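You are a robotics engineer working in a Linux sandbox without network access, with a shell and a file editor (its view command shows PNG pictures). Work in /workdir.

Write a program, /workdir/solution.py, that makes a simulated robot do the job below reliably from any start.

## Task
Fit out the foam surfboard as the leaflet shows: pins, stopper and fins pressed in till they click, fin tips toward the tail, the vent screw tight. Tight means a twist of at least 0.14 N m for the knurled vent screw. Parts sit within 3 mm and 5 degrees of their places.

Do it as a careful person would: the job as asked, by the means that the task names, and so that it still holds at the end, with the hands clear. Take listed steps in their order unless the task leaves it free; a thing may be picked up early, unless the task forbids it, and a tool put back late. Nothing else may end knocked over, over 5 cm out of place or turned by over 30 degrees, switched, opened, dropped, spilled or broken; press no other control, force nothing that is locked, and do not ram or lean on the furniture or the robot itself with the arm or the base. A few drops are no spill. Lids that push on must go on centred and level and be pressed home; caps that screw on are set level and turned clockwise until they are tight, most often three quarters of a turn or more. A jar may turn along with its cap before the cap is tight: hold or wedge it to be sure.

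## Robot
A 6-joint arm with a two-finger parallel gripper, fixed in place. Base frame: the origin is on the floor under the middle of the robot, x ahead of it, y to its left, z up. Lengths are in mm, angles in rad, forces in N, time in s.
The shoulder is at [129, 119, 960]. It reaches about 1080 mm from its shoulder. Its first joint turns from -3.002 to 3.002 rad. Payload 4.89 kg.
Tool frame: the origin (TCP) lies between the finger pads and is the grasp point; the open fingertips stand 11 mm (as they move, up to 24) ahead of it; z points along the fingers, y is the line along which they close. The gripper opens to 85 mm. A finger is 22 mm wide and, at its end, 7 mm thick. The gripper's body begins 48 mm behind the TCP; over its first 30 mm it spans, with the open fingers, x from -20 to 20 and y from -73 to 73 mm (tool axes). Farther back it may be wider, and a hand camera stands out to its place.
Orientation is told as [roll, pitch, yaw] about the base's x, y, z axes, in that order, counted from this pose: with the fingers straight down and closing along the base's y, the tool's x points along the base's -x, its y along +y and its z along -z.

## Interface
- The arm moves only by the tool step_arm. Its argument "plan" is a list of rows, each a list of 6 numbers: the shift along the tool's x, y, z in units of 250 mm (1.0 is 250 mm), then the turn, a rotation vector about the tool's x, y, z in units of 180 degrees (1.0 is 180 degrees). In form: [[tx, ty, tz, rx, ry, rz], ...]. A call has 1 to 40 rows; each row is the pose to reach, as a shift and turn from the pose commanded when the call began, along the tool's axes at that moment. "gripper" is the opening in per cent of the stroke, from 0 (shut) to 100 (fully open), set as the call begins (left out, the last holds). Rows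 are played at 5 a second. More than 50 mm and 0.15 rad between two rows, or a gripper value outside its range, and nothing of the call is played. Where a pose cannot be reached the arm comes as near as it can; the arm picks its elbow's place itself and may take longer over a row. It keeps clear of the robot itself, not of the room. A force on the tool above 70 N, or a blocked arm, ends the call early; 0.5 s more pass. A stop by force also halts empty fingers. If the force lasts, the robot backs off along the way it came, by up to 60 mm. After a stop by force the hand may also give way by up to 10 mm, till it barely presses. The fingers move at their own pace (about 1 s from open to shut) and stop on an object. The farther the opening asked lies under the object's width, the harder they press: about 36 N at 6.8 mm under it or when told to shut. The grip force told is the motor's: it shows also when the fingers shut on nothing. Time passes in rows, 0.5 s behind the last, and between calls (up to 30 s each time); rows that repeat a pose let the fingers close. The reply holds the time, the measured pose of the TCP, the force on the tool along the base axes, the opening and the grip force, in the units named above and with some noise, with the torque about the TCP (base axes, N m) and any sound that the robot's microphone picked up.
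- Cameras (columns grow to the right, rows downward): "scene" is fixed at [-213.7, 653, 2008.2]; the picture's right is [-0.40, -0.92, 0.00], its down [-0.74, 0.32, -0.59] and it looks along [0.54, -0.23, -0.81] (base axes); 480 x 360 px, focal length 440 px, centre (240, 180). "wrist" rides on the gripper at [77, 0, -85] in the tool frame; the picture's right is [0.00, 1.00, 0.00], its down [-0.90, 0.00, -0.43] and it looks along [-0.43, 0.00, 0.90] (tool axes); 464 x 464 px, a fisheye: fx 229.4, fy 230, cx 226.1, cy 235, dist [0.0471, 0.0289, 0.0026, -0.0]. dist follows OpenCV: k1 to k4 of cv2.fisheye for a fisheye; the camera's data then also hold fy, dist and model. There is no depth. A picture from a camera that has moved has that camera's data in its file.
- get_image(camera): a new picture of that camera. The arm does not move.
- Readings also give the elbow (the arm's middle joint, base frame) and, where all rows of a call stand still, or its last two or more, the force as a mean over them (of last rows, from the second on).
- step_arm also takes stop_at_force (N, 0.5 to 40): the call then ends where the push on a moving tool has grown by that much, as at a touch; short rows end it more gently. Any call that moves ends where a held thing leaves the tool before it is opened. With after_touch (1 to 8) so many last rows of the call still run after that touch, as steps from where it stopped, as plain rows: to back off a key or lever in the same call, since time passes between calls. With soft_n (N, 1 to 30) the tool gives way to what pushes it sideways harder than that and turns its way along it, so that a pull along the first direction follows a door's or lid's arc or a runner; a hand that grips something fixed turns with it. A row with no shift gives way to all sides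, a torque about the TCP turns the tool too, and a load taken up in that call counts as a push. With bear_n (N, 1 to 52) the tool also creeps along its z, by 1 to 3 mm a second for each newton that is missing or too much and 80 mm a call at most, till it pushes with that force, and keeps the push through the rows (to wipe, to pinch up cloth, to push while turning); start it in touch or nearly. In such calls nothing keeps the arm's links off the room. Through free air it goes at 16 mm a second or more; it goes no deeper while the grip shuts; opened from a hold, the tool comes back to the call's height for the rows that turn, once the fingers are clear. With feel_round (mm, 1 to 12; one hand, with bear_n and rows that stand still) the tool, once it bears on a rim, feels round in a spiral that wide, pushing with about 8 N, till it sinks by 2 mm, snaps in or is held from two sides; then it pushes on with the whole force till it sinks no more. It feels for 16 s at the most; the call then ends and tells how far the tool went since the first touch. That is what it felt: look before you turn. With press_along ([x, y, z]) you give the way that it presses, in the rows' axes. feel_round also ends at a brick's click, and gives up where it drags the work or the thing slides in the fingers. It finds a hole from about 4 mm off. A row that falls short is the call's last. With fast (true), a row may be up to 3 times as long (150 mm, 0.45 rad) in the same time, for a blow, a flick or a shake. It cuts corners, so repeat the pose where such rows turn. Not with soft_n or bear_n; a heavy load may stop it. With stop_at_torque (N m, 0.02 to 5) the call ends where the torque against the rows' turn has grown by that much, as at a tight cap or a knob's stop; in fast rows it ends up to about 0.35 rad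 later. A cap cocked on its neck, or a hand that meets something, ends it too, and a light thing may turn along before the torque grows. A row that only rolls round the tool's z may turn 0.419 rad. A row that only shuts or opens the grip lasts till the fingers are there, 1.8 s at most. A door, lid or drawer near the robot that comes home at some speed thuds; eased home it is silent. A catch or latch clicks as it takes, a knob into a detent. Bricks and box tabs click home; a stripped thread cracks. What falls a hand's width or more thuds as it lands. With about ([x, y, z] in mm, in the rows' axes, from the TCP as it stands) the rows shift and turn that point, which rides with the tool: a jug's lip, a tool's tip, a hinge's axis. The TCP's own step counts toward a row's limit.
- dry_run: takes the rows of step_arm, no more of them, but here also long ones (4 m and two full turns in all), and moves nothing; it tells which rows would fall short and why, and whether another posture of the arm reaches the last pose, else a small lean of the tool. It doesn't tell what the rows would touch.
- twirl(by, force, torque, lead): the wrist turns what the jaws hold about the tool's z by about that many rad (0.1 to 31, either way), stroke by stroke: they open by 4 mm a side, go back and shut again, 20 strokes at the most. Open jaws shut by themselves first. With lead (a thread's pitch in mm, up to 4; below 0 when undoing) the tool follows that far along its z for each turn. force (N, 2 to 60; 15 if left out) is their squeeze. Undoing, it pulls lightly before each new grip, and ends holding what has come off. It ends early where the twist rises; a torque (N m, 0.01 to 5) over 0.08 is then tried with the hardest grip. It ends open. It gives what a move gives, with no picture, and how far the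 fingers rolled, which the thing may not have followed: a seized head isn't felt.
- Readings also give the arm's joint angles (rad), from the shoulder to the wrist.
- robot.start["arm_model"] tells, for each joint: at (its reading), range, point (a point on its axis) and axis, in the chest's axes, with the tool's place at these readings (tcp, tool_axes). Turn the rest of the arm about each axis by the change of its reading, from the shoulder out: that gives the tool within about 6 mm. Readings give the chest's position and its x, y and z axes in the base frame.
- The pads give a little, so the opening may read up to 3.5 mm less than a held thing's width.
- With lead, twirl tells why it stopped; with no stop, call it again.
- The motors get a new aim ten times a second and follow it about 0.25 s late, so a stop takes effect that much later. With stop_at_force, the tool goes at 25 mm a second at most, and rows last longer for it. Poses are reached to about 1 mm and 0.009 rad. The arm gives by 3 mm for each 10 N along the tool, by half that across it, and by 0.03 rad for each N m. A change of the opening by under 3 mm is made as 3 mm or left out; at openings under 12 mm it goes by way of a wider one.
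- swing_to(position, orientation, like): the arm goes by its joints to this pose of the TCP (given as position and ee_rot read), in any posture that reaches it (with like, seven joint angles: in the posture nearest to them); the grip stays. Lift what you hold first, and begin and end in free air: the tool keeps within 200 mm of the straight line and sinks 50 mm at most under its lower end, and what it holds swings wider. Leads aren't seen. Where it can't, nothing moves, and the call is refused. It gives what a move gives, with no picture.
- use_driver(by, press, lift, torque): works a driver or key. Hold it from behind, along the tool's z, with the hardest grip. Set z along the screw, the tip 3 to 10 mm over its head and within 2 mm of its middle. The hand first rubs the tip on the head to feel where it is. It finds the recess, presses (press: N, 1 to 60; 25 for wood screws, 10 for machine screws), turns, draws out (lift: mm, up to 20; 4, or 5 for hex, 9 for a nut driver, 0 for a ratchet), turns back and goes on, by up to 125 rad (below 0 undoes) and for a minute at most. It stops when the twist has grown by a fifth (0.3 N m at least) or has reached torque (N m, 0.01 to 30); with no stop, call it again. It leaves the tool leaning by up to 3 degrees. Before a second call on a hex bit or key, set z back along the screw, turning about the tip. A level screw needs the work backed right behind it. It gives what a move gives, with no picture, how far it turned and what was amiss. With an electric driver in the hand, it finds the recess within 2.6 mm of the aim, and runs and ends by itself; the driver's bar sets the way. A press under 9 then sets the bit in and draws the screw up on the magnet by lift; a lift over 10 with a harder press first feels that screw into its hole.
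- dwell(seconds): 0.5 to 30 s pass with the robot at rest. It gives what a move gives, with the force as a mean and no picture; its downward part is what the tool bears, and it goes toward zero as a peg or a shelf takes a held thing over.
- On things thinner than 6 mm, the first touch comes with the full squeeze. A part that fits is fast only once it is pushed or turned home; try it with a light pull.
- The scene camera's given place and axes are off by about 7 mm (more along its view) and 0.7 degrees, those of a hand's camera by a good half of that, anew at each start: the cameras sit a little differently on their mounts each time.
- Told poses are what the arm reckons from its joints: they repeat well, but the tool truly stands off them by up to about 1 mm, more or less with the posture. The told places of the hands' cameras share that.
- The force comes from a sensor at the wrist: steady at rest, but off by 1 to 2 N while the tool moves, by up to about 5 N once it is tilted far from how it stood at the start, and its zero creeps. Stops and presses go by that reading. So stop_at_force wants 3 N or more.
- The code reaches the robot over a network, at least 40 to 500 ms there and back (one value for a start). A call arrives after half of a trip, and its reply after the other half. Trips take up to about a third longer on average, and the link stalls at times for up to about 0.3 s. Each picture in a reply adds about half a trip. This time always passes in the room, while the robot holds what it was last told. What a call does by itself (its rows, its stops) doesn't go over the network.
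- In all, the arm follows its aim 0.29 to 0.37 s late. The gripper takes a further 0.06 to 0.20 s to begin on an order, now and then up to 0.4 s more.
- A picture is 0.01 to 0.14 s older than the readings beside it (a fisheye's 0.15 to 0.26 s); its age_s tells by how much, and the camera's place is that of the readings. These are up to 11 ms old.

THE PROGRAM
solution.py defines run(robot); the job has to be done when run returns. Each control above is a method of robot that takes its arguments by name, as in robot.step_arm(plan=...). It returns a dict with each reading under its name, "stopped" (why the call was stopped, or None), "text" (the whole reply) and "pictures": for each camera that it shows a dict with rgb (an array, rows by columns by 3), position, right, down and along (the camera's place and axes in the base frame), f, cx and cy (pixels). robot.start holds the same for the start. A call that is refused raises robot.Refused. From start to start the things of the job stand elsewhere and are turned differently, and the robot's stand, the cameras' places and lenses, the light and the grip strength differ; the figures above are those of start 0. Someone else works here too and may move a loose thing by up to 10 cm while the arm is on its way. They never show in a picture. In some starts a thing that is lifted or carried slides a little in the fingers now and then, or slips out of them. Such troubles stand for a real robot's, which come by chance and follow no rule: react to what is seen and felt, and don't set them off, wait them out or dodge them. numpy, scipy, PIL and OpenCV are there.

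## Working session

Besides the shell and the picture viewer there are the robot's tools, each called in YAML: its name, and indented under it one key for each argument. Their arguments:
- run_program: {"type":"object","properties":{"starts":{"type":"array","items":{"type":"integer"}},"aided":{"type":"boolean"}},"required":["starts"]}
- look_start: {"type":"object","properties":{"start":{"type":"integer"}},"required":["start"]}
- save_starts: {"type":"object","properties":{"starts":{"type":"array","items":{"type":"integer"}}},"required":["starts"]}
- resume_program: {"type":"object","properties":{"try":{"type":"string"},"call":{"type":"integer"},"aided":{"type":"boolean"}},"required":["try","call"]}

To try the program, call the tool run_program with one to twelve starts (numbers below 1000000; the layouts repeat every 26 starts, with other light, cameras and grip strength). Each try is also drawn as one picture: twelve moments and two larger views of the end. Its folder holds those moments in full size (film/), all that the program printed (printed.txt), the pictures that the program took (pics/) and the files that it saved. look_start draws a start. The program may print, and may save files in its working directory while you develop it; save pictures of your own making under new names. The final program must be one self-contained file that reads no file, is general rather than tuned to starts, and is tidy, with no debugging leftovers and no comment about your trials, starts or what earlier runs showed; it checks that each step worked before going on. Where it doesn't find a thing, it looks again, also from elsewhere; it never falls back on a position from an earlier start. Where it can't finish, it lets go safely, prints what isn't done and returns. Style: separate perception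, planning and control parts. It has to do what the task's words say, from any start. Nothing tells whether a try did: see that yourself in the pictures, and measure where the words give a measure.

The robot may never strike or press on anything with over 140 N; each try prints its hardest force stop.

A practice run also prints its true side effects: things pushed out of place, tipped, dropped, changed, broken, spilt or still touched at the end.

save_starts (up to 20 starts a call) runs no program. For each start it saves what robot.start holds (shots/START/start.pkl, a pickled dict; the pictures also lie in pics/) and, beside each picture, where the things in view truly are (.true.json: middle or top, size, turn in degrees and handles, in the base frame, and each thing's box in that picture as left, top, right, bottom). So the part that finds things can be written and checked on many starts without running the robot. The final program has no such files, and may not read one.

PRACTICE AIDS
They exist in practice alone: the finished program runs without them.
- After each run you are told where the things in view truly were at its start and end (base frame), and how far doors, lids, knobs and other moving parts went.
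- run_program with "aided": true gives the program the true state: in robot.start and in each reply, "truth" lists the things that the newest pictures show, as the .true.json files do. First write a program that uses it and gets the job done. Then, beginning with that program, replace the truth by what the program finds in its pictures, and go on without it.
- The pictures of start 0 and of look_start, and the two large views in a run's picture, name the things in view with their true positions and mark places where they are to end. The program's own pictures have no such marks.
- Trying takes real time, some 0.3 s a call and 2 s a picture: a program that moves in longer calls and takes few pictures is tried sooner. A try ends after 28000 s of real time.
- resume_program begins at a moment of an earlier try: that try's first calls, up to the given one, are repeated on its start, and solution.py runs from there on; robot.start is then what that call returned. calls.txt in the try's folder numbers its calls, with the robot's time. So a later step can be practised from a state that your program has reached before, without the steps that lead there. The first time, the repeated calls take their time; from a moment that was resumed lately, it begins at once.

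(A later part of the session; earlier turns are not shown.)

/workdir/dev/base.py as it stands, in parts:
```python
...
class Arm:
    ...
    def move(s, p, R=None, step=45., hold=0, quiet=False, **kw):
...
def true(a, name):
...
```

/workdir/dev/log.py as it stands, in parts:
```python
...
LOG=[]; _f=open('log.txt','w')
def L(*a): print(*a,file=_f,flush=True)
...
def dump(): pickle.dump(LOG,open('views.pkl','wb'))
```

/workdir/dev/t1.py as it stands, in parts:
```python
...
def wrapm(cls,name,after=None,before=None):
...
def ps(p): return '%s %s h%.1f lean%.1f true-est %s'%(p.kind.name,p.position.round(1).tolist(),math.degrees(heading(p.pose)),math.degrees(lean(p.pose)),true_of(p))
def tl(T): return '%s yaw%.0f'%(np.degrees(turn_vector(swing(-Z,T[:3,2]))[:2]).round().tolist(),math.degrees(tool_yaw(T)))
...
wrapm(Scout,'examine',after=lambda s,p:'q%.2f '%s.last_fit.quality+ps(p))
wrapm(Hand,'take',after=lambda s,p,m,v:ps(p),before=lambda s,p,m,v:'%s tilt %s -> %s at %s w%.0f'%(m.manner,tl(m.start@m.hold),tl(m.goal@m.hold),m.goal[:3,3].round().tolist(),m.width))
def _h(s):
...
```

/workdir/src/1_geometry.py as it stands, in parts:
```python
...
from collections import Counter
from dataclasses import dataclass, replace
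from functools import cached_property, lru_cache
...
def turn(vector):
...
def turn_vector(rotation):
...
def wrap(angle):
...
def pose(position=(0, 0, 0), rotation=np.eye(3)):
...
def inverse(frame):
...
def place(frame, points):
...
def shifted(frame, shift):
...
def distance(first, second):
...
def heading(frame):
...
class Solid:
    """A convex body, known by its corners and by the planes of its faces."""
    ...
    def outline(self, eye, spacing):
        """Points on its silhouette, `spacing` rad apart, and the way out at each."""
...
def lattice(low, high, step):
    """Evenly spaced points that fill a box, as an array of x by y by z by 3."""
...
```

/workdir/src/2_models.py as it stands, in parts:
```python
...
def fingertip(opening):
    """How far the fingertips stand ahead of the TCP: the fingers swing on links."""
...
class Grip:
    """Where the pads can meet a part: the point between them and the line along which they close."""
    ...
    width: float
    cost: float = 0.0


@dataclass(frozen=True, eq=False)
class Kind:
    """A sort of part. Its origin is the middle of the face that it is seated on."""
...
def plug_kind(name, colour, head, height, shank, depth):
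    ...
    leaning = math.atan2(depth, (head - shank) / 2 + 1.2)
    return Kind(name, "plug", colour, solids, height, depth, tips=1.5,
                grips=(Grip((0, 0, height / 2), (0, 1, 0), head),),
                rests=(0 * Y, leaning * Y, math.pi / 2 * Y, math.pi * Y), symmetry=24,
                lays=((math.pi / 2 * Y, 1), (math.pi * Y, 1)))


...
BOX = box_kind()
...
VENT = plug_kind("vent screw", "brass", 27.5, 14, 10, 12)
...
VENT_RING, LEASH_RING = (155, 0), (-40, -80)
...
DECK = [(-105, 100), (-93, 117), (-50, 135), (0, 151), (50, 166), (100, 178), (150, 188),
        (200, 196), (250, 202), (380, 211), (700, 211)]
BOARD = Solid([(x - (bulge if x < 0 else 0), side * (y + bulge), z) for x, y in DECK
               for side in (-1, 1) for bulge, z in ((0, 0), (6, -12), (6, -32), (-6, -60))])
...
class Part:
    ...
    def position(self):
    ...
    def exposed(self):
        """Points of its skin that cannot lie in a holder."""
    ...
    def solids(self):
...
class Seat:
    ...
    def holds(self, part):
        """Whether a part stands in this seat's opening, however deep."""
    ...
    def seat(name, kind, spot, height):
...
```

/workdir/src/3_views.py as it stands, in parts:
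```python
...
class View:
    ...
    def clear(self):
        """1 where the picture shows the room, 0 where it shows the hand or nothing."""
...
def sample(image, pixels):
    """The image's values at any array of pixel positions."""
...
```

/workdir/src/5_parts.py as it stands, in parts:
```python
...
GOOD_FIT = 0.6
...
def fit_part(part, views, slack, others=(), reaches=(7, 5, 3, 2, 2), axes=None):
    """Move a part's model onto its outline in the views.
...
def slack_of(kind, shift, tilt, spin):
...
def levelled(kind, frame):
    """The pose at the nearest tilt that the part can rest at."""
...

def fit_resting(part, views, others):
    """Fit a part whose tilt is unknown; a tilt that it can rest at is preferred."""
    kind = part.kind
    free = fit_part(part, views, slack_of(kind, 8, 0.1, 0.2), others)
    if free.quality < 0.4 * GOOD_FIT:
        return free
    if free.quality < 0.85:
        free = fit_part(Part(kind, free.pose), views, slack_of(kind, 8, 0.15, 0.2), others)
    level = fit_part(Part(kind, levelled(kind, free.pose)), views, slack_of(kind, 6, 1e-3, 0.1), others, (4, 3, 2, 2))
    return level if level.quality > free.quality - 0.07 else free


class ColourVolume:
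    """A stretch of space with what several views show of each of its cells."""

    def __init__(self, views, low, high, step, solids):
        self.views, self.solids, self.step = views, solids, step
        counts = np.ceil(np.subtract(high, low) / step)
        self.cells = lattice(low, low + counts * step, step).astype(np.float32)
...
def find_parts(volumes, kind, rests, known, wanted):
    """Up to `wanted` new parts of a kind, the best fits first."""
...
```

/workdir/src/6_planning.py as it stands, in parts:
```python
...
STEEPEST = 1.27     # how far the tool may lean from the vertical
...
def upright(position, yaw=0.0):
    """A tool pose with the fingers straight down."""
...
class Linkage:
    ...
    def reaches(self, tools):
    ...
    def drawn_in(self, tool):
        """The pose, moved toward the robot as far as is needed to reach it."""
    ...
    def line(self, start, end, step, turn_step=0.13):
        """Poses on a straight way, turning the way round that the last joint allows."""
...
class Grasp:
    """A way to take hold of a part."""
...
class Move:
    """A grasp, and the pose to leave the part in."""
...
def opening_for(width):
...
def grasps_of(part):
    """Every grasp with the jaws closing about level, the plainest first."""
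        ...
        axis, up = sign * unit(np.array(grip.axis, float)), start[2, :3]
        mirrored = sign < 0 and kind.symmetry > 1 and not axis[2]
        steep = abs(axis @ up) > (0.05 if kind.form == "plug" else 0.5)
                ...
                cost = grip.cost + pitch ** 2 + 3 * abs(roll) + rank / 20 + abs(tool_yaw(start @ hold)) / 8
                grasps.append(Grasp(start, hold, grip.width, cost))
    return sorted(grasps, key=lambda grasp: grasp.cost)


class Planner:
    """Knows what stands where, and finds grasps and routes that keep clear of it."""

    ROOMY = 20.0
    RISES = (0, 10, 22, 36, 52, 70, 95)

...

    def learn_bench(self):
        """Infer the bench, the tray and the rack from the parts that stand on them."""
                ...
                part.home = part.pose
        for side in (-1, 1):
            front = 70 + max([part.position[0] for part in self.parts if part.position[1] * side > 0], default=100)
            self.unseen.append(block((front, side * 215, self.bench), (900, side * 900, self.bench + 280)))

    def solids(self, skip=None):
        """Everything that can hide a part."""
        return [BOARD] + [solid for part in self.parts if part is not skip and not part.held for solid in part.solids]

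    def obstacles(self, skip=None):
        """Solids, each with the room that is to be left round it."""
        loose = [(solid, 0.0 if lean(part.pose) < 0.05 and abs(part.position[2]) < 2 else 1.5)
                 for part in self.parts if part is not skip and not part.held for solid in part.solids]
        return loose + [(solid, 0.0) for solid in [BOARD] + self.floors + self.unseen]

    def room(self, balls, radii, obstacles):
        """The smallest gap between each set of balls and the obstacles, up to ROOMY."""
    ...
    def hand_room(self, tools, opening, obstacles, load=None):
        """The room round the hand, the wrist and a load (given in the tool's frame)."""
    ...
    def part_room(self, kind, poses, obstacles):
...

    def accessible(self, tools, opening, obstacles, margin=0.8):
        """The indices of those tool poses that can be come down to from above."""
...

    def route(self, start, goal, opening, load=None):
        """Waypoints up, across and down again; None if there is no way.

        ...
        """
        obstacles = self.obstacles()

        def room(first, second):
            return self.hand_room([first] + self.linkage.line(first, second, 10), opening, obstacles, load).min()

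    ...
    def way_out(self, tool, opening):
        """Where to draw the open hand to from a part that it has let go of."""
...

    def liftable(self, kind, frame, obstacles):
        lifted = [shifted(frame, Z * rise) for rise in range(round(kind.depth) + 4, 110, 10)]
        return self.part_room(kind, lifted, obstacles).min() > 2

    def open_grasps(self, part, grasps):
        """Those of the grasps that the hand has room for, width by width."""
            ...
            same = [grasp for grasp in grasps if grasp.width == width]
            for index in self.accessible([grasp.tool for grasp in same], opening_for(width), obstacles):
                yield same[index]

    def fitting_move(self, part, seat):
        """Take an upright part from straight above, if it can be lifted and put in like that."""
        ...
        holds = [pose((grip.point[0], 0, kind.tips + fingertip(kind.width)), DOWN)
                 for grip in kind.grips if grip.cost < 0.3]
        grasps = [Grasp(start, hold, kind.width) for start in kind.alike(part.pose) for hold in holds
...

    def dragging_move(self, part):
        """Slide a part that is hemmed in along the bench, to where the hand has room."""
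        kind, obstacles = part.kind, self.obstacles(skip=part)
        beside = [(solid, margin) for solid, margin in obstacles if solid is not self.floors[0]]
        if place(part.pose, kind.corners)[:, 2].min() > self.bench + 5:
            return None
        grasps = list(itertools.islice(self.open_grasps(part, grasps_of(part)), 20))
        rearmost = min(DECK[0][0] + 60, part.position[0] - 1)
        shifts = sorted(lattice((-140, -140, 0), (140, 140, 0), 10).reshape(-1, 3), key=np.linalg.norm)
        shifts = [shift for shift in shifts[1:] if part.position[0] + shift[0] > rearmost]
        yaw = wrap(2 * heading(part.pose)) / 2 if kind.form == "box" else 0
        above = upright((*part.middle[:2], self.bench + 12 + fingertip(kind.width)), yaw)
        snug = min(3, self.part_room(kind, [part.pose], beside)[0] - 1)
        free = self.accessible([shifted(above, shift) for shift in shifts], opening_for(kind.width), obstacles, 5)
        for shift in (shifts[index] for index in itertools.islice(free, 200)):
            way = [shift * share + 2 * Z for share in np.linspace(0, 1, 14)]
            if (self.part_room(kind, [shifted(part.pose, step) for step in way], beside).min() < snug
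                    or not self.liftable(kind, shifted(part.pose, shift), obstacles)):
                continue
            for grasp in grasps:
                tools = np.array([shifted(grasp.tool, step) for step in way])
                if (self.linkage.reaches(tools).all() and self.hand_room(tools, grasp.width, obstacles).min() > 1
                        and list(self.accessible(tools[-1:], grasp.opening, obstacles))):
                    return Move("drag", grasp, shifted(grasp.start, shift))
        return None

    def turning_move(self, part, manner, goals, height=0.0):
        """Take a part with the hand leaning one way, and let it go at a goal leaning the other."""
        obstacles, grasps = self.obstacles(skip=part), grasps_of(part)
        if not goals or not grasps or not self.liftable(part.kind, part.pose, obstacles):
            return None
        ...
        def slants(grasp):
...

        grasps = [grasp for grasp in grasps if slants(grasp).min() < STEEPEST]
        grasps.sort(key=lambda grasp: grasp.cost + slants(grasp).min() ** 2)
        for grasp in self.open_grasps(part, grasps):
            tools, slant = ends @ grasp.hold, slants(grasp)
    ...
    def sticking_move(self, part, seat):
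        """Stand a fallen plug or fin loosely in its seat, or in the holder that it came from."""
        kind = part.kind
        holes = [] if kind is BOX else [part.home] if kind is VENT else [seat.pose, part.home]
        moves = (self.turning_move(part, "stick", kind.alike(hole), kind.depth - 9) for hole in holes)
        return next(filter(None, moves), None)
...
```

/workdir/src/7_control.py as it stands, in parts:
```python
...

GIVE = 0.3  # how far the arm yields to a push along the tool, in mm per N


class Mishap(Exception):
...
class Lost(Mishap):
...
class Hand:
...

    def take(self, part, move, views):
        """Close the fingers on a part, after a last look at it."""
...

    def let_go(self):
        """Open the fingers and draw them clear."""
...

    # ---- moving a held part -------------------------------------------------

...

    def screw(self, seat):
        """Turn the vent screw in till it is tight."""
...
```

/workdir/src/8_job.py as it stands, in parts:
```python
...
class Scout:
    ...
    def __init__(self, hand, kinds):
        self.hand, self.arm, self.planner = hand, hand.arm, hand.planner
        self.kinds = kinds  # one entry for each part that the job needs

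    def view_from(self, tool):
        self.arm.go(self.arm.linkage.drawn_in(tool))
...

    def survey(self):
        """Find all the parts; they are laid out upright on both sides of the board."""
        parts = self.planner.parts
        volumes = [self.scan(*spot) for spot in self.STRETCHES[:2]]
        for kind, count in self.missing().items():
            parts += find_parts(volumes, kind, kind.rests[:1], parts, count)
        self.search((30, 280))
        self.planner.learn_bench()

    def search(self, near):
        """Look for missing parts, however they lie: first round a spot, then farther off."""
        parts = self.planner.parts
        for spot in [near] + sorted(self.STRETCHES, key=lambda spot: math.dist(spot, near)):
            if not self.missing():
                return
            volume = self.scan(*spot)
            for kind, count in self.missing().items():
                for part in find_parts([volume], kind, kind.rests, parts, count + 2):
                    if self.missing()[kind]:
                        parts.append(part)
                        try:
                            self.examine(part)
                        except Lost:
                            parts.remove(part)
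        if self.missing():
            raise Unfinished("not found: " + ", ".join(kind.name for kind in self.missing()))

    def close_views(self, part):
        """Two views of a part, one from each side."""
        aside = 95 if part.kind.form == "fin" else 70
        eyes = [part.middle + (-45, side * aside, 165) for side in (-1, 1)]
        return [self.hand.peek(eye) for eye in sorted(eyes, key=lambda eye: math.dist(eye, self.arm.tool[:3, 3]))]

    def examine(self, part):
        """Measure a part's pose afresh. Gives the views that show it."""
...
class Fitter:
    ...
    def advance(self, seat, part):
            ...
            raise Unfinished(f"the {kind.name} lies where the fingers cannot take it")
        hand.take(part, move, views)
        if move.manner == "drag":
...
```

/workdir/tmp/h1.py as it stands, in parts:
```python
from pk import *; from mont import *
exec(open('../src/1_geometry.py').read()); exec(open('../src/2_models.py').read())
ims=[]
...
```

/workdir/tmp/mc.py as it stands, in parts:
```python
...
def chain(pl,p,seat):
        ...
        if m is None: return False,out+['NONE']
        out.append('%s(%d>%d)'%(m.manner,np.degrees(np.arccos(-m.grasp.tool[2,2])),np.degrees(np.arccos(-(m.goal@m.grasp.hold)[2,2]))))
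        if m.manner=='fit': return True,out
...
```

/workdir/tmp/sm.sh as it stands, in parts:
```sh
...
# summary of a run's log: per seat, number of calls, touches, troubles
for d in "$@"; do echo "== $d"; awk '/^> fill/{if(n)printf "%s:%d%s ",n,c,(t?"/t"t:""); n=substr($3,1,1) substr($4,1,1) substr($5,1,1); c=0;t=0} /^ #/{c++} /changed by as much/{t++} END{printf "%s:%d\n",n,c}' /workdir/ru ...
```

```bash
cd /workdir; python3 - <<'E'
p='src/2_models.py'; s=open(p).read()
s=s.replace('''    cost: float = 0.0


@dataclass(frozen=True, eq=False)''','''    cost: float = 0.0
    loose: bool = False     # the part may swing round as the pads close


@dataclass(frozen=True, eq=False)''')
s=s.replace('''    return Kind(name, "plug", colour, solids, height, depth, tips=1.5,
                grips=(Grip((0, 0, height / 2), (0, 1, 0), head),),
''','''    grips = [Grip((0, 0, height / 2), (0, 1, 0), head)]
    for angle in np.array([4, 3, -3, 1, -1, 2, -2]) * math.pi / 8:
        axis = np.array([0, math.cos(angle), math.sin(angle)])
        spread = np.vstack([solid.corners for solid in solids[:1 + (abs(angle) > 1)]]) @ axis
        middle = (spread.max() + spread.min()) / 2 / axis[2]
        grips.append(Grip((0, 0, middle), tuple(axis), np.ptp(spread), len(grips) / 5, loose=True))
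    return Kind(name, "plug", colour, solids, height, depth, tips=1.5, grips=tuple(grips),
''')
open(p,'w').write(s)
p='src/6_planning.py'; s=open(p).read()
s=s.replace('''    cost: float = 0.0

    @property
    def tool(self):''','''    cost: float = 0.0
    loose: bool = False

    @property
    def tool(self):''')
s=s.replace("Grasp(start, hold, grip.width, cost))","Grasp(start, hold, grip.width, cost, grip.loose))")
s=s.replace("for grip in kind.grips if grip.cost < 0.3]","for grip in kind.grips if grip.cost < 0.3 and not grip.loose]")
s=s.replace('''        grasps = [grasp for grasp in grasps if slants(grasp).min() < STEEPEST]
''','''        grasps = [grasp for grasp in grasps
                  if slants(grasp).min() < STEEPEST and not (grasp.loose and manner == "stick")]
''')
s=s.replace("mirrored = sign < 0 and kind.symmetry > 1 and not axis[2]","mirrored = sign < 0 and kind.symmetry > 1 and not axis[2]")
open(p,'w').write(s)
E
cd tmp; sed -i 's/np.arccos(-m.grasp.tool\[2,2\])/np.arccos(min(1,-m.grasp.tool[2,2]))/; s/np.arccos(-(m.goal@m.grasp.hold)\[2,2\])/np.arccos(min(1,-(m.goal@m.grasp.hold)[2,2]))/' mc.py;  export OMP_NUM_THREADS=1 OPENBLAS_NUM_THREADS=1; (timeout 550 python3 mc.py "[3,4,5,6,7,8]" "range(100)" > a.txt 2>&1 & timeout 550 python3 mc.py "[9,10]" "range(100)" > b.txt 2>&1; wait); cat a.txt b.txt
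```

```text
9 L10 right front pin [147, -198, -81] lean89 ax173 False NONE 9s
15 L24 right rear pin [6, -155, -81] lean89 ax-127 False NONE 5s
19 L15 left rear pin [31, 165, -81] lean89 ax-14 False NONE 10s
42 L2 right rear pin [59, -175, -81] lean89 ax171 False NONE 8s
64 L13 right front pin [58, -165, -81] lean89 ax-149 False NONE 8s
74 L5 right front pin [134, -196, -81] lean89 ax8 False NONE 7s
85 L18 centre rear pin [-91, -134, -81] lean89 ax105 False NONE 7s
good 93 of 100
3 L21 vent screw [136, -196, -76] lean89 ax-24 False NONE 8s
11 L3 vent screw [110, -203, -76] lean89 ax43 False NONE 7s
15 L24 leash stopper [-90, -113, -75] lean89 ax-127 False NONE 5s
30 L2 vent screw [136, -155, 14] lean89 ax-7 False lay(0>0) lay(0>0) lay(0>0) lay(0>0) lay(0>0) 3s
44 L17 vent screw [82, -187, -76] lean89 ax41 False NONE 6s
51 L9 leash stopper [47, -179, -76] lean179 ax-101 False NONE 3s
56 L9 leash stopper [157, -277, -75] lean89 ax-95 False NONE 1s
57 L1 leash stopper [9, -175, -75] lean89 ax-58 False NONE 7s
64 L13 leash stopper [-44, -137, -75] lean89 ax-149 False NONE 7s
66 L24 leash stopper [-40, -146, -76] lean180 ax-142 False NONE 2s
67 L20 vent screw [149, -192, -76] lean89 ax148 False NONE 7s
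69 L1 leash stopper [99, -193, -76] lean180 ax114 False NONE 2s
74 L5 leash stopper [33, -168, -75] lean89 ax8 False NONE 8s
75 L17 vent screw [131, -188, -76] lean179 ax90 False NONE 3s
84 L17 leash stopper [-123, -43, -75] lean89 ax53 False NONE 5s
85 L18 vent screw [131, -211, -76] lean179 ax9 False NONE 6s
good 84 of 100
```

```bash
cd /workdir; python3 - <<'E'
p='src/6_planning.py'; s=open(p).read()
a=s.index('    def accessible('); b=s.index('    def route(')
s=s[:a]+'''    def accessible(self, tools, opening, obstacles, margin=0.8, run_in=0):
        """The indices of those tool poses that can be come down to from above.

        The last `run_in` mm of the way are along the fingers.
        """
        tools = np.array(tools)
        for first in range(0, len(tools), 48):
            batch = np.arange(first, min(first + 48, len(tools)))
            batch = batch[self.linkage.reaches(tools[batch])]
            for rise in self.RISES:
                if len(batch):
                    back = min(rise, run_in)
                    raised = [shifted(tool, Z * (rise - back) - tool[:3, 2] * back) for tool in tools[batch]]
                    batch = batch[self.hand_room(raised, opening, obstacles) > margin + min(rise / 5, 2)]
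            yield from batch

'''+s[b:]
s=s.replace("RISES = (0, 10, 22, 36, 52, 70, 95)","RISES = (0, 10, 22, 36, 52, 70, 95, 125)")
s=s.replace('''    def open_grasps(self, part, grasps):''','''    def open_grasps(self, part, grasps, run_in=0):''')
s=s.replace('''            for index in self.accessible([grasp.tool for grasp in same], opening_for(width), obstacles):
                yield same[index]''','''            tools = [grasp.tool for grasp in same]
            for index in self.accessible(tools, opening_for(width), obstacles, run_in=run_in):
                yield replace(same[index], run_in=run_in)''')
s=s.replace('''    loose: bool = False

    @property
    def tool(self):''','''    loose: bool = False
    run_in: float = 0.0     # over this length the hand comes in along its fingers, not from above

    @property
    def tool(self):''')
a=s.index('    def dragging_move('); b=s.index('    def turning_move(')
s=s[:a]+'''    def dragging_move(self, part):
        """Slide a part that is hemmed in along the bench, to where the hand has room."""
        kind, obstacles = part.kind, self.obstacles(skip=part)
        beside = [(solid, margin) for solid, margin in obstacles if solid is not self.floors[0]]
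        if place(part.pose, kind.corners)[:, 2].min() > self.bench + 5:
            return None
        grasps = grasps_of(part)
        grasps = [grasp for run_in in (0, 52)
                  for grasp in itertools.islice(self.open_grasps(part, grasps, run_in), 16)]
        rearmost = min(DECK[0][0] + 60, part.position[0] - 1)
        shifts = sorted(lattice((-140, -140, 0), (140, 140, 0), 10).reshape(-1, 3), key=np.linalg.norm)
        shifts = [shift for shift in shifts[1:] if part.position[0] + shift[0] > rearmost]
        if kind is BOX and part.stands:
            above = upright(part.position + Z * (kind.tips + fingertip(kind.width)), wrap(2 * heading(part.pose)) / 2)
            tools = [shifted(above, shift) for shift in shifts]
            shifts = [shifts[index] for index in self.accessible(tools, opening_for(kind.width), obstacles, 5)]
        snug = min(3, self.part_room(kind, [part.pose], beside)[0] - 1)
        for shift in shifts[:200]:
            way = [shift * share + 2 * Z for share in np.linspace(0, 1, 14)]
            if (self.part_room(kind, [shifted(part.pose, step) for step in way], beside).min() < snug
                    or not self.liftable(kind, shifted(part.pose, shift), beside, 6)):
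                continue
            for grasp in grasps:
                tools = np.array([shifted(grasp.tool, step) for step in way])
                if (self.linkage.reaches(tools).all() and self.hand_room(tools, grasp.width, obstacles).min() > 1
                        and list(self.accessible(tools[-1:], grasp.opening, obstacles))):
                    return Move("drag", grasp, shifted(grasp.start, shift))
        return None

'''+s[b:]
s=s.replace('''    def liftable(self, kind, frame, obstacles):''','''    def liftable(self, kind, frame, obstacles, margin=2):''').replace('''obstacles).min() > 2

    def open''','''obstacles).min() > margin

    def open''')
s=s.replace('''        holes = [] if kind is BOX else [part.home] if kind is VENT else [seat.pose, part.home]
''','''        holes = {BOX: [], VENT: [part.home, pose((*LEASH_RING, 0))]}.get(kind, [seat.pose, part.home])
''')
s=s.replace('''"""Stand a fallen plug or fin loosely in its seat, or in the holder that it came from."""''','''"""Stand a fallen plug or fin loosely in a hole; the vent's own is barred by its thread."""''')
open(p,'w').write(s)
E
cd tmp; export OMP_NUM_THREADS=1 OPENBLAS_NUM_THREADS=1; (timeout 550 python3 mc.py "[3,4,5,6,7,8]" "[9,15,19,42,64,74,85]" v > a.txt 2>&1 & timeout 550 python3 mc.py "[9,10]" "[3,11,15,30,44,51,56,57,64,66,67,69,74,75,84,85]" v > b.txt 2>&1; wait); cat a.txt b.txt
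```

```text
9 L10 right front pin [147, -198, -81] lean89 ax173 False NONE 27s
15 L24 right rear pin [6, -155, -81] lean89 ax-127 True drag(48>48) stick(29>60) fit(0>0) 14s
19 L15 left rear pin [31, 165, -81] lean89 ax-14 False NONE 31s
42 L2 right rear pin [59, -175, -81] lean89 ax171 True drag(19>19) lay(9>5) stick(19>70) fit(0>0) 18s
64 L13 right front pin [58, -165, -81] lean89 ax-149 True drag(38>38) stick(29>60) fit(0>0) 24s
74 L5 right front pin [134, -196, -81] lean89 ax8 False NONE 22s
85 L18 centre rear pin [-91, -134, -81] lean89 ax105 True drag(58>58) lay(19>19) stick(38>51) fit(0>0) 15s
good 4 of 7
3 L21 vent screw [136, -196, -76] lean89 ax-24 False NONE 26s
11 L3 vent screw [110, -203, -76] lean89 ax43 True drag(29>29) lay(19>19) lay(0>0) stick(38>51) fit(0>0) 25s
15 L24 leash stopper [-90, -113, -75] lean89 ax-127 False NONE 9s
30 L2 vent screw [136, -155, 14] lean89 ax-7 True lay(0>0) stick(19>70) fit(0>0) 2s
44 L17 vent screw [82, -187, -76] lean89 ax41 True drag(29>29) lay(19>19) stick(38>51) fit(0>0) 18s
51 L9 leash stopper [47, -179, -76] lean179 ax-101 True drag(9>9) lay(38>51) stick(48>41) fit(0>0) 8s
56 L9 leash stopper [157, -277, -75] lean89 ax-95 False NONE 6s
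57 L1 leash stopper [9, -175, -75] lean89 ax-58 True drag(19>19) stick(38>51) fit(0>0) 18s
64 L13 leash stopper [-44, -137, -75] lean89 ax-149 True drag(38>38) stick(38>51) fit(0>0) 21s
66 L24 leash stopper [-40, -146, -76] lean180 ax-142 True drag(19>19) lay(38>51) stick(48>41) fit(0>0) 8s
67 L20 vent screw [149, -192, -76] lean89 ax148 False NONE 20s
69 L1 leash stopper [99, -193, -76] lean180 ax114 True drag(29>29) lay(38>51) stick(48>41) fit(0>0) 7s
74 L5 leash stopper [33, -168, -75] lean89 ax8 False NONE 17s
75 L17 vent screw [131, -188, -76] lean179 ax90 False NONE 8s
84 L17 leash stopper [-123, -43, -75] lean89 ax53 True drag(19>19) lay(0>0) stick(38>51) fit(0>0) 14s
85 L18 vent screw [131, -211, -76] lean179 ax9 False NONE 11s
good 9 of 16
```

```bash
cd /workdir; python3 - <<'E'
import sys; sys.path.insert(0,'tmp')
from mont import mont
import glob
mont([sorted(glob.glob('shots/%d/pics/*scene.png'%i))[0] for i in (0,2,14,6)],'tmp/m1.png',2,1.3)
E
python3 - <<'E'
import glob,json,collections
names=collections.Counter()
for f in glob.glob('/workdir/shots/*/pics/*.true.json'):
    t=json.load(open(f)); t=t['things'] if isinstance(t,dict) else t
    for x in t: names[x['name']]+=1
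print(names)
E
```

```text
Counter({'push pin': 304, 'fin box': 156, 'side fin': 104, 'leash stopper': 52, 'centre fin': 52, 'knurled vent screw': 50})
```

View /workdir/tmp/m1.png

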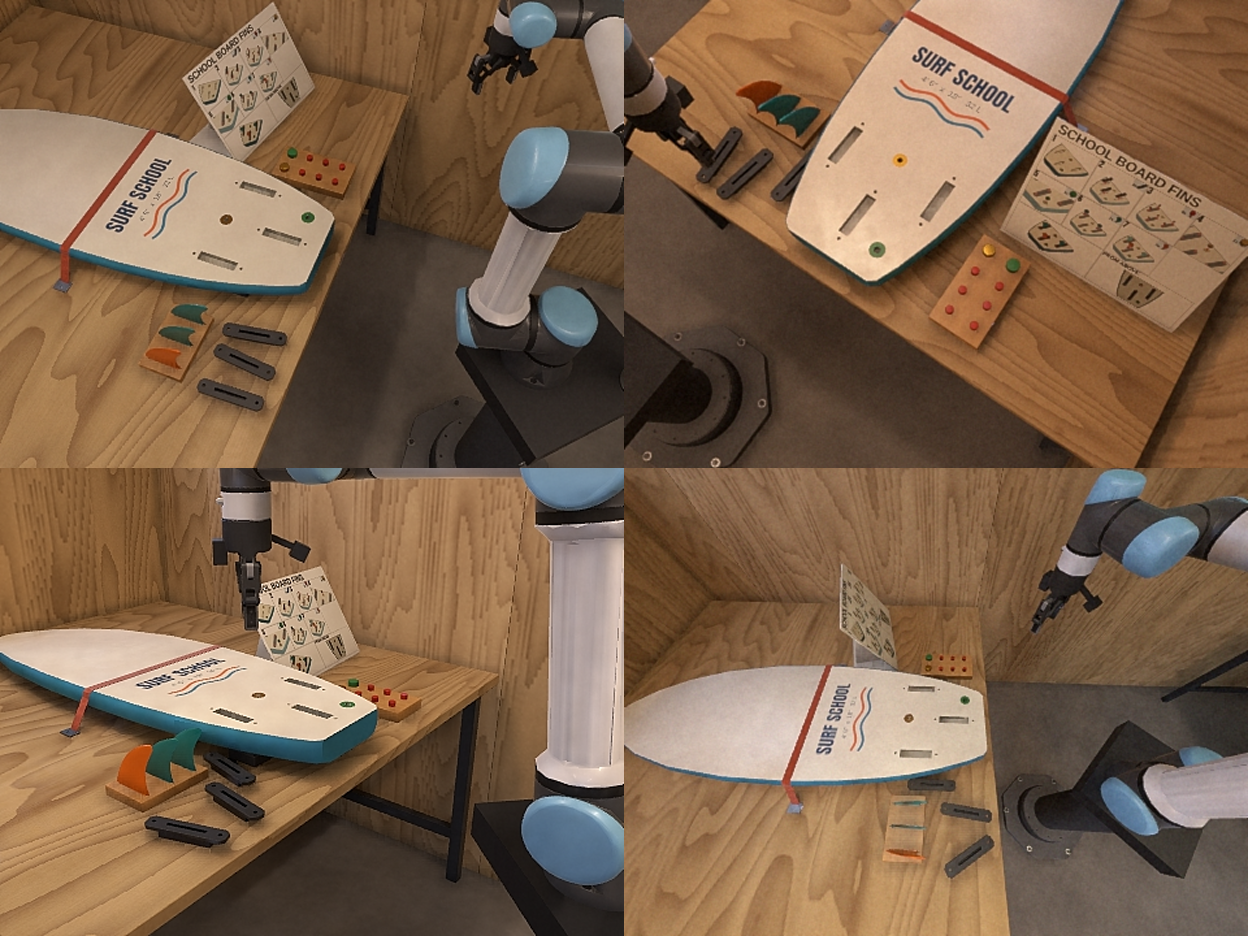

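```bash
cd /workdir/tmp; cat > k1.py <<'E'
from lib import *
ims=[]
for i in range(26):
    s=load('/workdir/shots/%d/start.pkl'%i); T={}
    for f in glob.glob('/workdir/shots/%d/pics/*.true.json'%i):
        t=json.load(open(f)); t=t['things'] if isinstance(t,dict) else t
        for x in t: T[(x['name'],*x['centre'])]=x
    B=true_board(list(T.values())); p=s['pictures']['scene']; R=np.column_stack([p['right'],p['down'],p['along']])
    # rectify the bench plane
    g=lattice((-50,-700,-90),(500,700,-90),4)[::-1,::-1,0]; c=(place(B,g)-p['position'])@R; uv=c[...,:2]/c[...,2:]*p['f']+(p['cx'],p['cy'])
    im=sample(np.ascontiguousarray(p['rgb'][...,::-1]),uv).copy()
    px=lambda x,y:(int((700-y)/4),int((500-x)/4))
    cv2.line(im,px(225,-215),px(140,-640),(0,255,0),1); cv2.line(im,px(260,215),px(175,640),(0,255,0),1); ims.append(im)
mont(ims,'m1.png',4,1.0,list(range(26)))
E
python3 k1.py
```

```text
(no output)
```

View /workdir/tmp/m1.png

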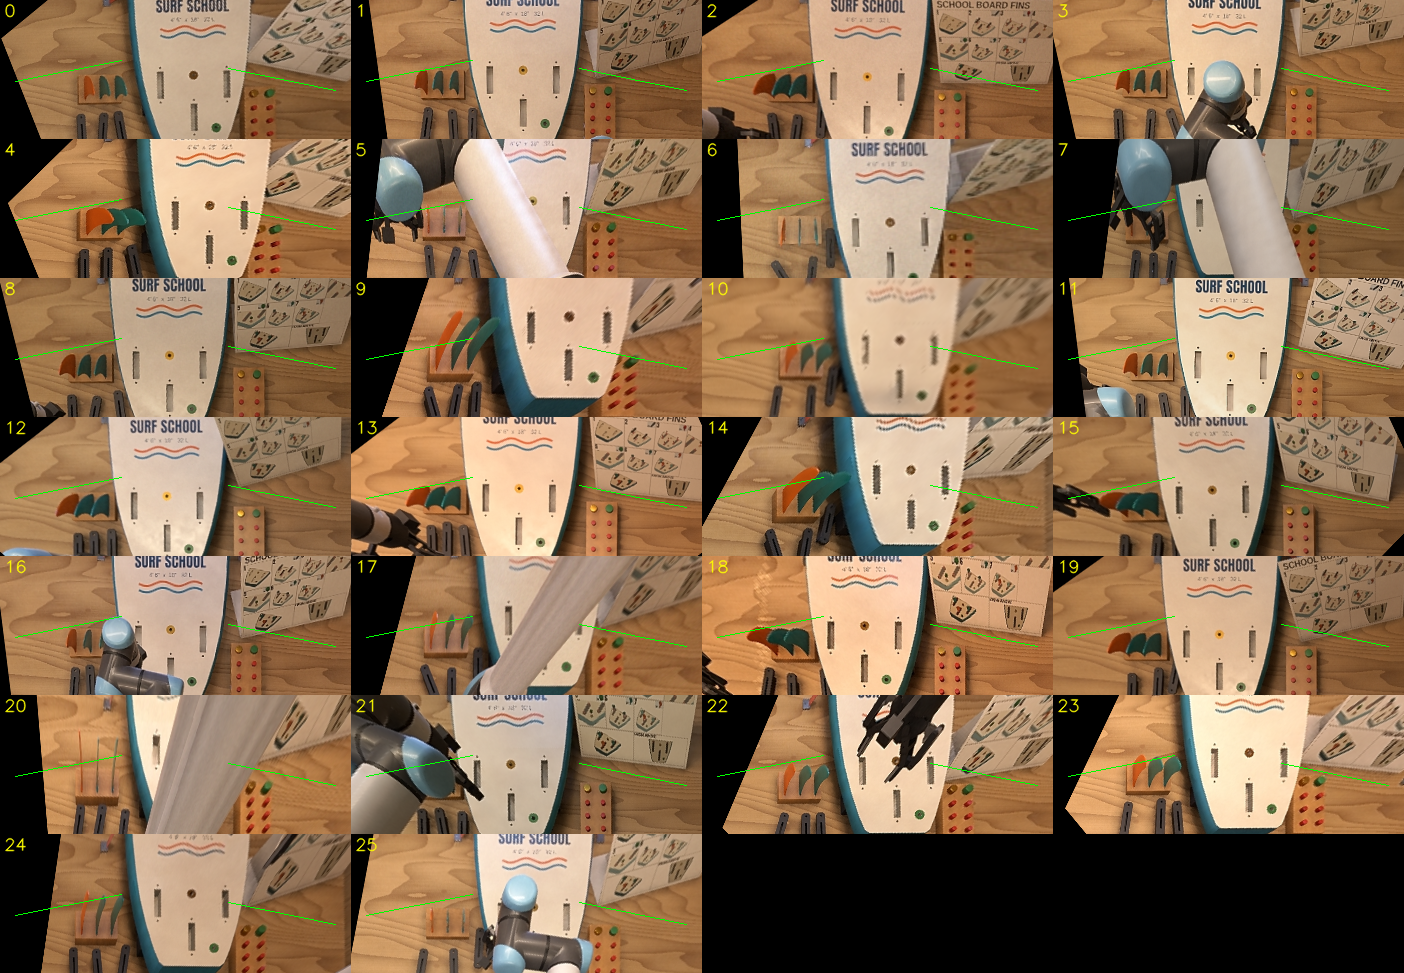

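```bash
cd /workdir; python3 - <<'E'
p='src/6_planning.py'; s=open(p).read()
a=s.index('        for side in (-1, 1):\n            front = 70'); b=s.index('    def solids(self, skip=None)')
s=s[:a]+'''        for side in (-1, 1):
            # The bench beyond the parts has not been looked at, and the leaflet leans there.
            front = 72 + max([part.position[0] for part in self.parts if part.position[1] * side > 0], default=100)
            self.unseen.append(Solid([(x, side * y, self.bench + z) for y in (215, 900)
                                      for z in (0, 280) for x in (front + 0.35 * z, 900)]))

'''+s[b:]
s=s.replace('''    def obstacles(self, skip=None):
        """Solids, each with the room that is to be left round it."""''','''    def obstacles(self, skip=None, wary=10.0):
        """Solids, each with the room that is to be left round it; `wary` is that round the unseen."""''')
s=s.replace('''        return loose + [(solid, 0.0) for solid in [BOARD] + self.floors + self.unseen]''','''        return loose + [(solid, 0.0) for solid in [BOARD] + self.floors] + [(solid, wary) for solid in self.unseen]''')
s=s.replace("wary=10.0","wary=0.0")
s=s.replace('''        obstacles = self.obstacles()

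        def room(first''','''        obstacles = self.obstacles(wary=-12)

        def room(first''')
open(p,'w').write(s)
E
cd tmp; export OMP_NUM_THREADS=1 OPENBLAS_NUM_THREADS=1; (timeout 570 python3 mc.py "[11,12,13]" "range(30)" v > a.txt 2>&1 & (timeout 200 python3 mc.py "[9,10]" "[3,56,67,74,75,85]" v;  timeout 360 python3 mc.py "[0,1,2]" "range(16)" v) > b.txt 2>&1; wait); cat a.txt b.txt
```

```text
0 L22 left fin [140, 159, -86] lean89 ax133 False NONE 3s
1 L12 left fin [129, 195, -64] lean89 ax67 False NONE 0s
2 L21 right fin [118, -138, -86] lean89 ax-115 False NONE 2s
3 L21 right fin [163, 205, -64] lean89 ax115 False NONE 0s
4 L18 centre fin [23, 220, -86] lean89 ax80 True stick(29>62) fit(0>0) 0s
5 L17 centre fin [105, 347, -64] lean89 ax-106 True stick(29>62) fit(0>0) 0s
6 L11 left fin [160, 156, -86] lean89 ax105 False NONE 2s
7 L24 left fin [172, 297, -64] lean89 ax-107 True stick(19>71) fit(0>0) 0s
8 L18 right fin [60, -120, -86] lean89 ax-113 False NONE 3s
9 L10 centre fin [98, 260, -64] lean89 ax66 True stick(29>62) fit(0>0) 0s
10 L20 centre fin [93, 203, 4] lean89 ax-129 False NONE 2s
11 L3 right fin [104, -55, 4] lean89 ax66 False NONE 2s
12 L15 right fin [123, 204, -64] lean89 ax69 False NONE 0s
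13 L23 centre fin [165, 324, -64] lean89 ax126 True stick(29>62) fit(0>0) 0s
14 L3 centre fin [125, 230, -64] lean89 ax100 True stick(29>62) fit(0>0) 0s
15 L24 centre fin [110, 230, -64] lean89 ax87 True stick(29>62) fit(0>0) 0s
16 L14 left fin [155, 234, 3] lean89 ax-101 True stick(29>61) fit(0>0) 0s
17 L19 centre fin [133, 312, -64] lean89 ax-107 True stick(29>62) fit(0>0) 0s
18 L23 left fin [158, 249, -64] lean89 ax121 True stick(29>61) fit(0>0) 0s
19 L15 left fin [95, 138, -86] lean89 ax99 True drag(29>29) stick(29>61) fit(0>0) 3s
20 L23 right fin [101, 231, -64] lean89 ax91 False lay(0>0) lay(0>0) lay(0>0) lay(0>0) lay(0>0) 2s
21 L7 centre fin [-13, 127, 4] lean89 ax-112 True stick(29>62) fit(0>0) 0s
22 L20 left fin [155, 220, -64] lean89 ax135 False NONE 0s
23 L0 centre fin [114, 290, -64] lean89 ax113 True stick(29>62) fit(0>0) 0s
24 L9 right fin [114, -134, -86] lean89 ax-104 False NONE 3s
25 L13 right fin [141, 82, 4] lean89 ax-85 True stick(29>61) fit(0>0) 0s
26 L22 left fin [116, 194, -64] lean89 ax114 False NONE 0s
27 L0 centre fin [159, 346, -64] lean89 ax53 False NONE 0s
28 L17 centre fin [136, 297, -64] lean89 ax81 True stick(29>62) fit(0>0) 0s
29 L24 right fin [116, 141, -86] lean89 ax101 False NONE 2s
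good 15 of 30
3 L21 vent screw [136, -196, -76] lean89 ax-24 False NONE 19s
56 L9 leash stopper [157, -277, -75] lean89 ax-95 False NONE 2s
67 L20 vent screw [149, -192, -76] lean89 ax148 False NONE 16s
74 L5 leash stopper [33, -168, -75] lean89 ax8 False NONE 19s
75 L17 vent screw [131, -188, -76] lean179 ax90 True drag(38>38) lay(38>51) stick(38>51) fit(0>0) 12s
85 L18 vent screw [131, -211, -76] lean179 ax9 True lay(38>51) stick(58>31) fit(0>0) 3s
good 2 of 6
0 L22 left fin box [106, 144, 16] lean69 ax75 True lay(20>67) fit(0>0) 0s
1 L12 left fin box [128, 89, 16] lean0 ax0 True fit(0>0) 0s
2 L21 centre fin box [-40, 75, 16] lean69 ax116 True lay(20>67) fit(0>0) 0s
3 L21 centre fin box [-23, 139, 16] lean0 ax0 True fit(0>0) 0s
4 L18 right fin box [112, 77, 16] lean69 ax89 True lay(20>67) fit(0>0) 0s
5 L17 right fin box [114, -111, 8] lean179 ax-87 True lay(0>71) lay(20>67) fit(0>0) 10s
6 L11 left fin box [-30, 194, -74] lean69 ax120 False NONE 7s
7 L24 left fin box [113, 100, 16] lean0 ax0 True fit(0>0) 0s
8 L18 centre fin box [-34, -9, 16] lean69 ax85 True lay(20>67) fit(0>0) 0s
9 L10 right fin box [-13, 223, -74] lean69 ax79 True lay(27>68) fit(0>0) 0s
10 L20 right fin box [-5, 244, -82] lean180 ax92 True lay(0>71) lay(20>67) fit(0>0) 4s
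11 L3 centre fin box [19, 57, 16] lean69 ax-102 True lay(20>67) fit(0>0) 0s
12 L15 centre fin box [19, 18, 16] lean69 ax-117 True lay(20>67) fit(0>0) 0s
13 L23 right fin box [144, -120, 16] lean0 ax0 True fit(0>0) 0s
14 L3 right fin box [127, -77, 8] lean179 ax150 True lay(0>71) lay(20>67) fit(0>0) 7s
15 L24 right fin box [84, -145, 16] lean69 ax77 True lay(20>67) fit(0>0) 0s
good 15 of 16
```

```bash
cd /workdir; python3 - <<'E'
p='src/5_parts.py'; s=open(p).read()
a=s.index('def fit_resting('); b=s.index('class ColourVolume')
s=s[:a]+'''def fit_resting(part, views, others):
    """Fit a part whose tilt is unknown.

    A tilt that it can rest at is preferred, most of all down on the bench, where shadows blur its outline.
    """
    kind = part.kind
    free = fit_part(part, views, slack_of(kind, 8, 0.1, 0.2), others)
    if free.quality < 0.4 * GOOD_FIT:
        return free
    if free.quality < 0.85:
        free = fit_part(Part(kind, free.pose), views, slack_of(kind, 8, 0.15, 0.2), others)
    resting = Part(kind, levelled(kind, free.pose))
    level = fit_part(resting, views, slack_of(kind, 6, 1e-3, 0.1), others, (4, 3, 2, 2))
    allowance = 0.25 if level.good and free.pose[2, 3] < -20 else 0.07
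    return level if level.quality > free.quality - allowance else free


'''+s[b:]
open(p,'w').write(s)

p='src/7_control.py'; s=open(p).read()
a=s.index('    def take(self'); b=s.index('    @property\n    def held_pose')
s=s[:a]+'''    def take(self, part, grasp, views):
        """Close the fingers on a part, after a last look at it."""
        arm, kind, others = self.arm, part.kind, self.planner.solids(skip=part)
        part.pose, tool = grasp.start, grasp.tool
        back = -tool[:3, 2] if grasp.run_in else Z
        tips = place(tool, Z * fingertip(grasp.opening))[2] - 11 * math.hypot(*tool[:2, 2])
        away = grasp.run_in or 14 + np.clip(part.exposed[:, 2].max() - tips, 0, 70)
        self.travel(arm.linkage.drawn_in(shifted(tool, back * away)), grasp.opening)
        last = arm.look()
        if fit_part(part, [last], slack_of(kind, 1, 1e-3, 0.01), others, (3, 2)).quality < 0.4:
            raise Lost(f"the {kind.name} was moved")
        part.pose = fit_part(part, views + [last], slack_of(kind, 2, 1e-3, 0.02), others, (3, 2, 2)).pose
        tool = part.pose @ grasp.hold
        if not arm.creep(shifted(tool, back * 8), 6):
            arm.creep(tool, 6)
        if distance(arm.tool, tool) > 3.5:
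            raise Lost(f"the fingers met something beside the {kind.name}")
        offset = inverse(arm.tool) @ tool
        arm.grip(0)
        if not (10 if grasp.loose else grasp.width - 5) < arm.opening < grasp.width + 8:
            raise Lost(f"the fingers did not close on the {kind.name}")
        in_pads = pose(offset[:3, 3] * (1, 0, 1), turn(turn_vector(offset[:3, :3]) * Y))
        in_pads[1, 3] = np.median(self.skews or [0])
        self.part, self.load = part, Part(kind, in_pads @ inverse(grasp.hold), held=True)
        part.held = True

'''+s[b:]
open(p,'w').write(s)

p='src/8_job.py'; s=open(p).read()
s=s.replace("hand.take(part, move, views)","hand.take(part, move.grasp, views)")
open(p,'w').write(s)
p='dev/t1.py'; s=open(p).read()
s=s.replace('''before=lambda s,p,m,v:'%s tilt %s -> %s at %s w%.0f'%(m.manner,tl(m.start@m.hold),tl(m.goal@m.hold),m.goal[:3,3].round().tolist(),m.width))''',''')
_nm=Planner.next_move
def next_move(s,p,seat):
    t=time.time(); m=_nm(s,p,seat)
    if m: L('> move %s tilt %s -> %s at %s w%.0f %s %.0fs'%(m.manner,tl(m.grasp.tool),tl(m.goal@m.grasp.hold),m.goal[:3,3].round().tolist(),m.grasp.width,'loose'*m.grasp.loose+' run_in'*(m.grasp.run_in>0),time.time()-t))
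    else: pickle.dump(([(q.kind.name,q.pose,q.home) for q in s.parts],s.parts.index(p),seat.name,s.linkage.__dict__,s.bench,[f.corners for f in s.floors],[f.corners for f in s.unseen]),open('none_%d.pkl'%len(LOG),'wb'))
    return m
Planner.next_move=next_move''')
s=s.replace("wrapm(Hand,'take',after=lambda s,p,m,v:ps(p),)","wrapm(Hand,'take',after=lambda s,p,m,v:ps(p))")
open(p,'w').write(s)
E
sed -i 's/> take \[dsl\]/> move [dsl]/' tmp/sm.sh; sed -n 1,20p src/8_job.py >/dev/null; grep -n "def choose" -A70 src/8_job.py | head -5
```

```text
145:    def choose(self, seat):
146-        """The part to use next: one that has strayed comes first, one that is hemmed in last."""
147-        fitted = [other.part for other in self.seats]
148-        spare = [part for part in self.planner.parts if part.kind is seat.kind and part not in fitted]
149-        spare.sort(key=lambda part: (part.stands and part.position[2] < -20, distance(part.pose, seat.pose)))
```

```bash
cd /workdir; grep -n "fill vent" -A28 runs/022_start54/log.txt | grep -v "^[0-9]*-look" | cut -c1-420 | tail -13
```

```text
391-= take vent screw [105.4, -265.0, -62.2] h-0.0 lean0.0 true-est ([0.2, 0.6, -0.1], 0)
392- #400 step_arm 5 {'stop_at_force': 15} t 579.7 p [ 104.9 -264.4  -18.5] F [-0.4, -0.9, -1.5] T [0.11, -0.03, 0.0] w 27.7 
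393- #401 step_arm 5  t 581.7 p [ 105.2 -264.8   85.2] F [0.2, -0.3, -1.5] T [0.03, 0.04, 0.02] w 27.7 
394- #402 step_arm 11  t 584.8 p [166.1   1.2  85.8] F [-0.4, -0.2, -1.2] T [0.0, -0.04, 0.01] w 27.7 
395- #403 step_arm 2  t 586.0 p [166.2   0.4  53.5] F [0.0, -0.7, -1.3] T [0.08, 0.03, 0.02] w 27.7 
397-= check_hold firm q0.63 [-0.1, -0.0, -0.8] [-0.0, 0.0, -0.0] | loose q0.66 [0.5, -0.0, -1.9] [-0.0, -0.4, 0.0] | true-prior ([0.4, 0.9, -0.5], 1)
398- #406 step_arm 2  t 589.1 p [153.8   0.6  49.9] F [0.6, -0.4, -0.8] T [0.04, 0.1, 0.01] w 27.7 
399- #407 step_arm 2 {'stop_at_force': 4} t 590.4 p [153.9   0.5  42.7] F [-0.6, -0.2, -1.2] T [0.0, -0.07, 0.01] w 27.7 
400- #408 step_arm 4 {'stop_at_force': 4} t 591.9 p [154.4   0.4  36.3] F [0.1, 0.1, 0.0] T [-0.04, -0.02, 0.02] w 27.7 stopped in row 4: the force on the tool changed by as much as was asked; 
401-= touch_down [0.0, 0.0, 0.0] depth 2.0 true ([0.1, 0.8, 0.7], 0)
402- #409 step_arm 5 {'bear_n': 4} t 593.8 p [154.4   0.4  36.3] F [-0.9, 0.3, 4.0] T [0.02, -0.02, 0.02] w 27.7 mean force: [-0.95, 0.26, 3.28]
403- #410 twirl 0 {'by': 12, 'force': 15, 'torque': 0.3, 'lead': 1.8} t 636.1 p [155.2   1.1  34.2] F [-0.9, -1.1, -1.4] T [0.14, -0.11, 0.02] w 40.9 mean force: [-0.87, -0.62, -1.24] | fingers rolled: 12.008 | strokes: 5
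404- #411 twirl 0 {'by': 12, 'force': 15, 'torque': 0.3, 'lead': 1.8} t 686.5 p [154.8   0.6  31.6] F [-0.2, -0.7, -1.1] T [0.07, -0.02, 0.02] w 40.9 mean force: [-0.4, -0.69, -0.73] | fingers rolled: 12.008 | strokes: 5
```

```bash
cd /workdir; python3 - <<'E'
p='src/7_control.py'; s=open(p).read()
a=s.index('    def screw(self')
s=s[:a]+'''    def set_screw(self, seat):
        """Stand the vent screw on the start of its thread."""
        self.touch_down(seat, 0 * Y)
        self.arm.bear(4, 5)

    def screw(self, seat):
        """Turn the vent screw in till it is tight."""
        self.leave_at(seat)
        for _ in range(5):
            stopped = self.arm.twirl(by=12, force=15, torque=TIGHT, lead=1.75)
            if "torque asked" in self.arm.reply["text"]:
                return
            if stopped:
                break
        raise Mishap("the vent screw does not come tight")


'''
s=s.replace('''GIVE = 0.3  # how far the arm yields to a push along the tool, in mm per N
''','''GIVE = 0.3      # how far the arm yields to a push along the tool, in mm per N
TIGHT = 0.3     # the twist for the vent screw in N m: twice the least that counts as tight
''')
a=s.index('    def let_go(self'); b=s.index('    # ---- moving a held part')
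s=s[:a]+'''    def leave_at(self, frame):
        """From now on the held part counts as standing at a pose."""
        if self.load is not None:
            self.part.pose, self.part.held = frame, False
        self.part = self.load = None

    def let_go(self):
        """Open the fingers and draw them clear."""
        arm = self.arm
        if self.load is not None:
            self.leave_at(self.held_pose)
        arm.grip(opening_for(arm.opening))
        arm.go(self.planner.way_out(arm.tool, arm.opening), 12)

    def make_safe(self):
        """Set down whatever is still held, and draw back."""
        arm = self.arm
        with suppress(Lost):
            if self.load is not None and arm.opening > 3:
                arm.creep(shifted(arm.tool, -Z * (self.held_pose[2, 3] - self.planner.bench)), 4)
        with suppress(Mishap):
            self.let_go()

'''+s[b:]
open(p,'w').write(s)

p='src/1_geometry.py'; s=open(p).read()
s=s.replace("from dataclasses import","from contextlib import suppress\nfrom dataclasses import")
open(p,'w').write(s)

p='src/8_job.py'; s=open(p).read()
s=s.replace('''        self.kinds = kinds  # one entry for each part that the job needs
''','''        self.kinds = kinds  # one entry for each part that the job needs
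        self.lost = None    # the part that went missing last
''')
a=s.index('    def survey(self'); b=s.index('    def close_views(')
s=s[:a]+'''    def survey(self):
        """Find all the parts; they are laid out upright on both sides of the board."""
        parts = self.planner.parts
        volumes = [self.scan(*spot) for spot in self.STRETCHES[:2]]
        for kind, count in self.missing().items():
            parts += find_parts(volumes, kind, kind.rests[:1], parts, count)
        self.search()
        self.planner.learn_bench()

    def forget(self, part):
        self.planner.parts.remove(part)
        self.lost = part

    def search(self):
        """Look for missing parts, however they lie: first where the last was lost, then farther off."""
        parts = self.planner.parts
        near = self.lost.position[:2] if self.lost else (30, 280)
        for spot in [near] + sorted(self.STRETCHES, key=lambda spot: math.dist(spot, near)):
            if not self.missing():
                return
            volume = self.scan(*spot)
            for kind, count in self.missing().items():
                for part in find_parts([volume], kind, kind.rests, parts, count + 2):
                    if self.missing()[kind]:
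                        part.home = self.lost.home if self.lost else None
                        parts.append(part)
                        try:
                            self.examine(part)
                        except Lost:
                            parts.remove(part)
        if self.missing():
            raise Unfinished("not found: " + ", ".join(kind.name for kind in self.missing()))

'''+s[b:]
a=s.index('    def choose(self')
s=s[:a]+'''    def choose(self, seat):
        """The part to use next: one that has strayed comes first, one that is hemmed in last."""
        def rank(part):
            laid_out = part.stands and part.position[2] < -20
            hemmed_in = laid_out and self.planner.fitting_move(part, seat) is None
            return laid_out, hemmed_in, distance(part.pose, seat.pose)

        fitted = [other.part for other in self.seats]
        spare = sorted((part for part in self.planner.parts if part.kind is seat.kind and part not in fitted), key=rank)
        return next((part for part in spare[:-1] if self.planner.next_move(part, seat)), spare[-1])

    def advance(self, seat, part):
        """Bring a part one move nearer to being fast in its seat."""
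        hand, kind = self.hand, part.kind
        views = self.scout.examine(part)
        move = self.planner.next_move(part, seat)
        if move is None:
            raise Unfinished(f"the {kind.name} lies where the fingers cannot take it")
        hand.take(part, move.grasp, views)
        if move.manner == "drag":
            hand.drag(move.goal)
        elif move.manner == "lay":
            hand.lay(move.goal)
        elif move.manner == "stick":
            hand.stick(move.goal)
        else:
            if kind is BOX or not seat.holds(part):
                hand.bring(move.goal)
            hand.fasten(move.goal)
        hand.let_go()
        if move.manner == "fit":
            if not self.scout.sits_right(part):
                raise Mishap(f"the {kind.name} does not sit right")
            seat.part = part

    def fill(self, seat):
        """Fit a part to a seat, starting afresh from what is seen after each mishap."""
        for _ in range(14):
            part = None
            try:
                self.scout.search()
                part = self.choose(seat)
                self.advance(seat, part)
            except Mishap as mishap:
                print(f"{seat.name}: {mishap}")
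                self.hand.make_safe()
                if isinstance(mishap, Lost) and part is not None:
                    self.scout.forget(part)
            if seat.part is not None:
                return
        raise Unfinished(f"the {seat.name} could not be fitted")

    def work(self):
        self.scout.find_board()
        self.scout.survey()
        for seat in self.seats:
            self.fill(seat)
        self.hand.peek(np.array([0, 0, 320.0]))


def run(robot):
    fitter = Fitter(robot)
    try:
        fitter.work()
    except (Unfinished, Mishap, robot.Refused) as trouble:
        print(f"Stopped: {trouble}")
        if fitter.hand.load is not None:
            with suppress(robot.Refused):
                fitter.hand.make_safe()
    left = [seat.name for seat in fitter.seats if seat.part is None]
    print("Not done: " + ", ".join(left) if left else "The board is fitted out.")
'''
open(p,'w').write(s)
E
grep -n "def drag" -A75 src/7_control.py | tail -5
```

```text
281-            droop = self.held_pose[:3, 1] * -0.035
282-            pads = pose(self.pads()[:3, 3])
283-            self.load.pose = inverse(arm.tool) @ pads @ pose(Z * (depth + 1.3), turn(droop)) @ inverse(pads) @ self.held_pose
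284-            self.touch_down(seat, 0 * Y)
285-        for aside in (1.3, -1.3, 2.6, -2.6, None):
```

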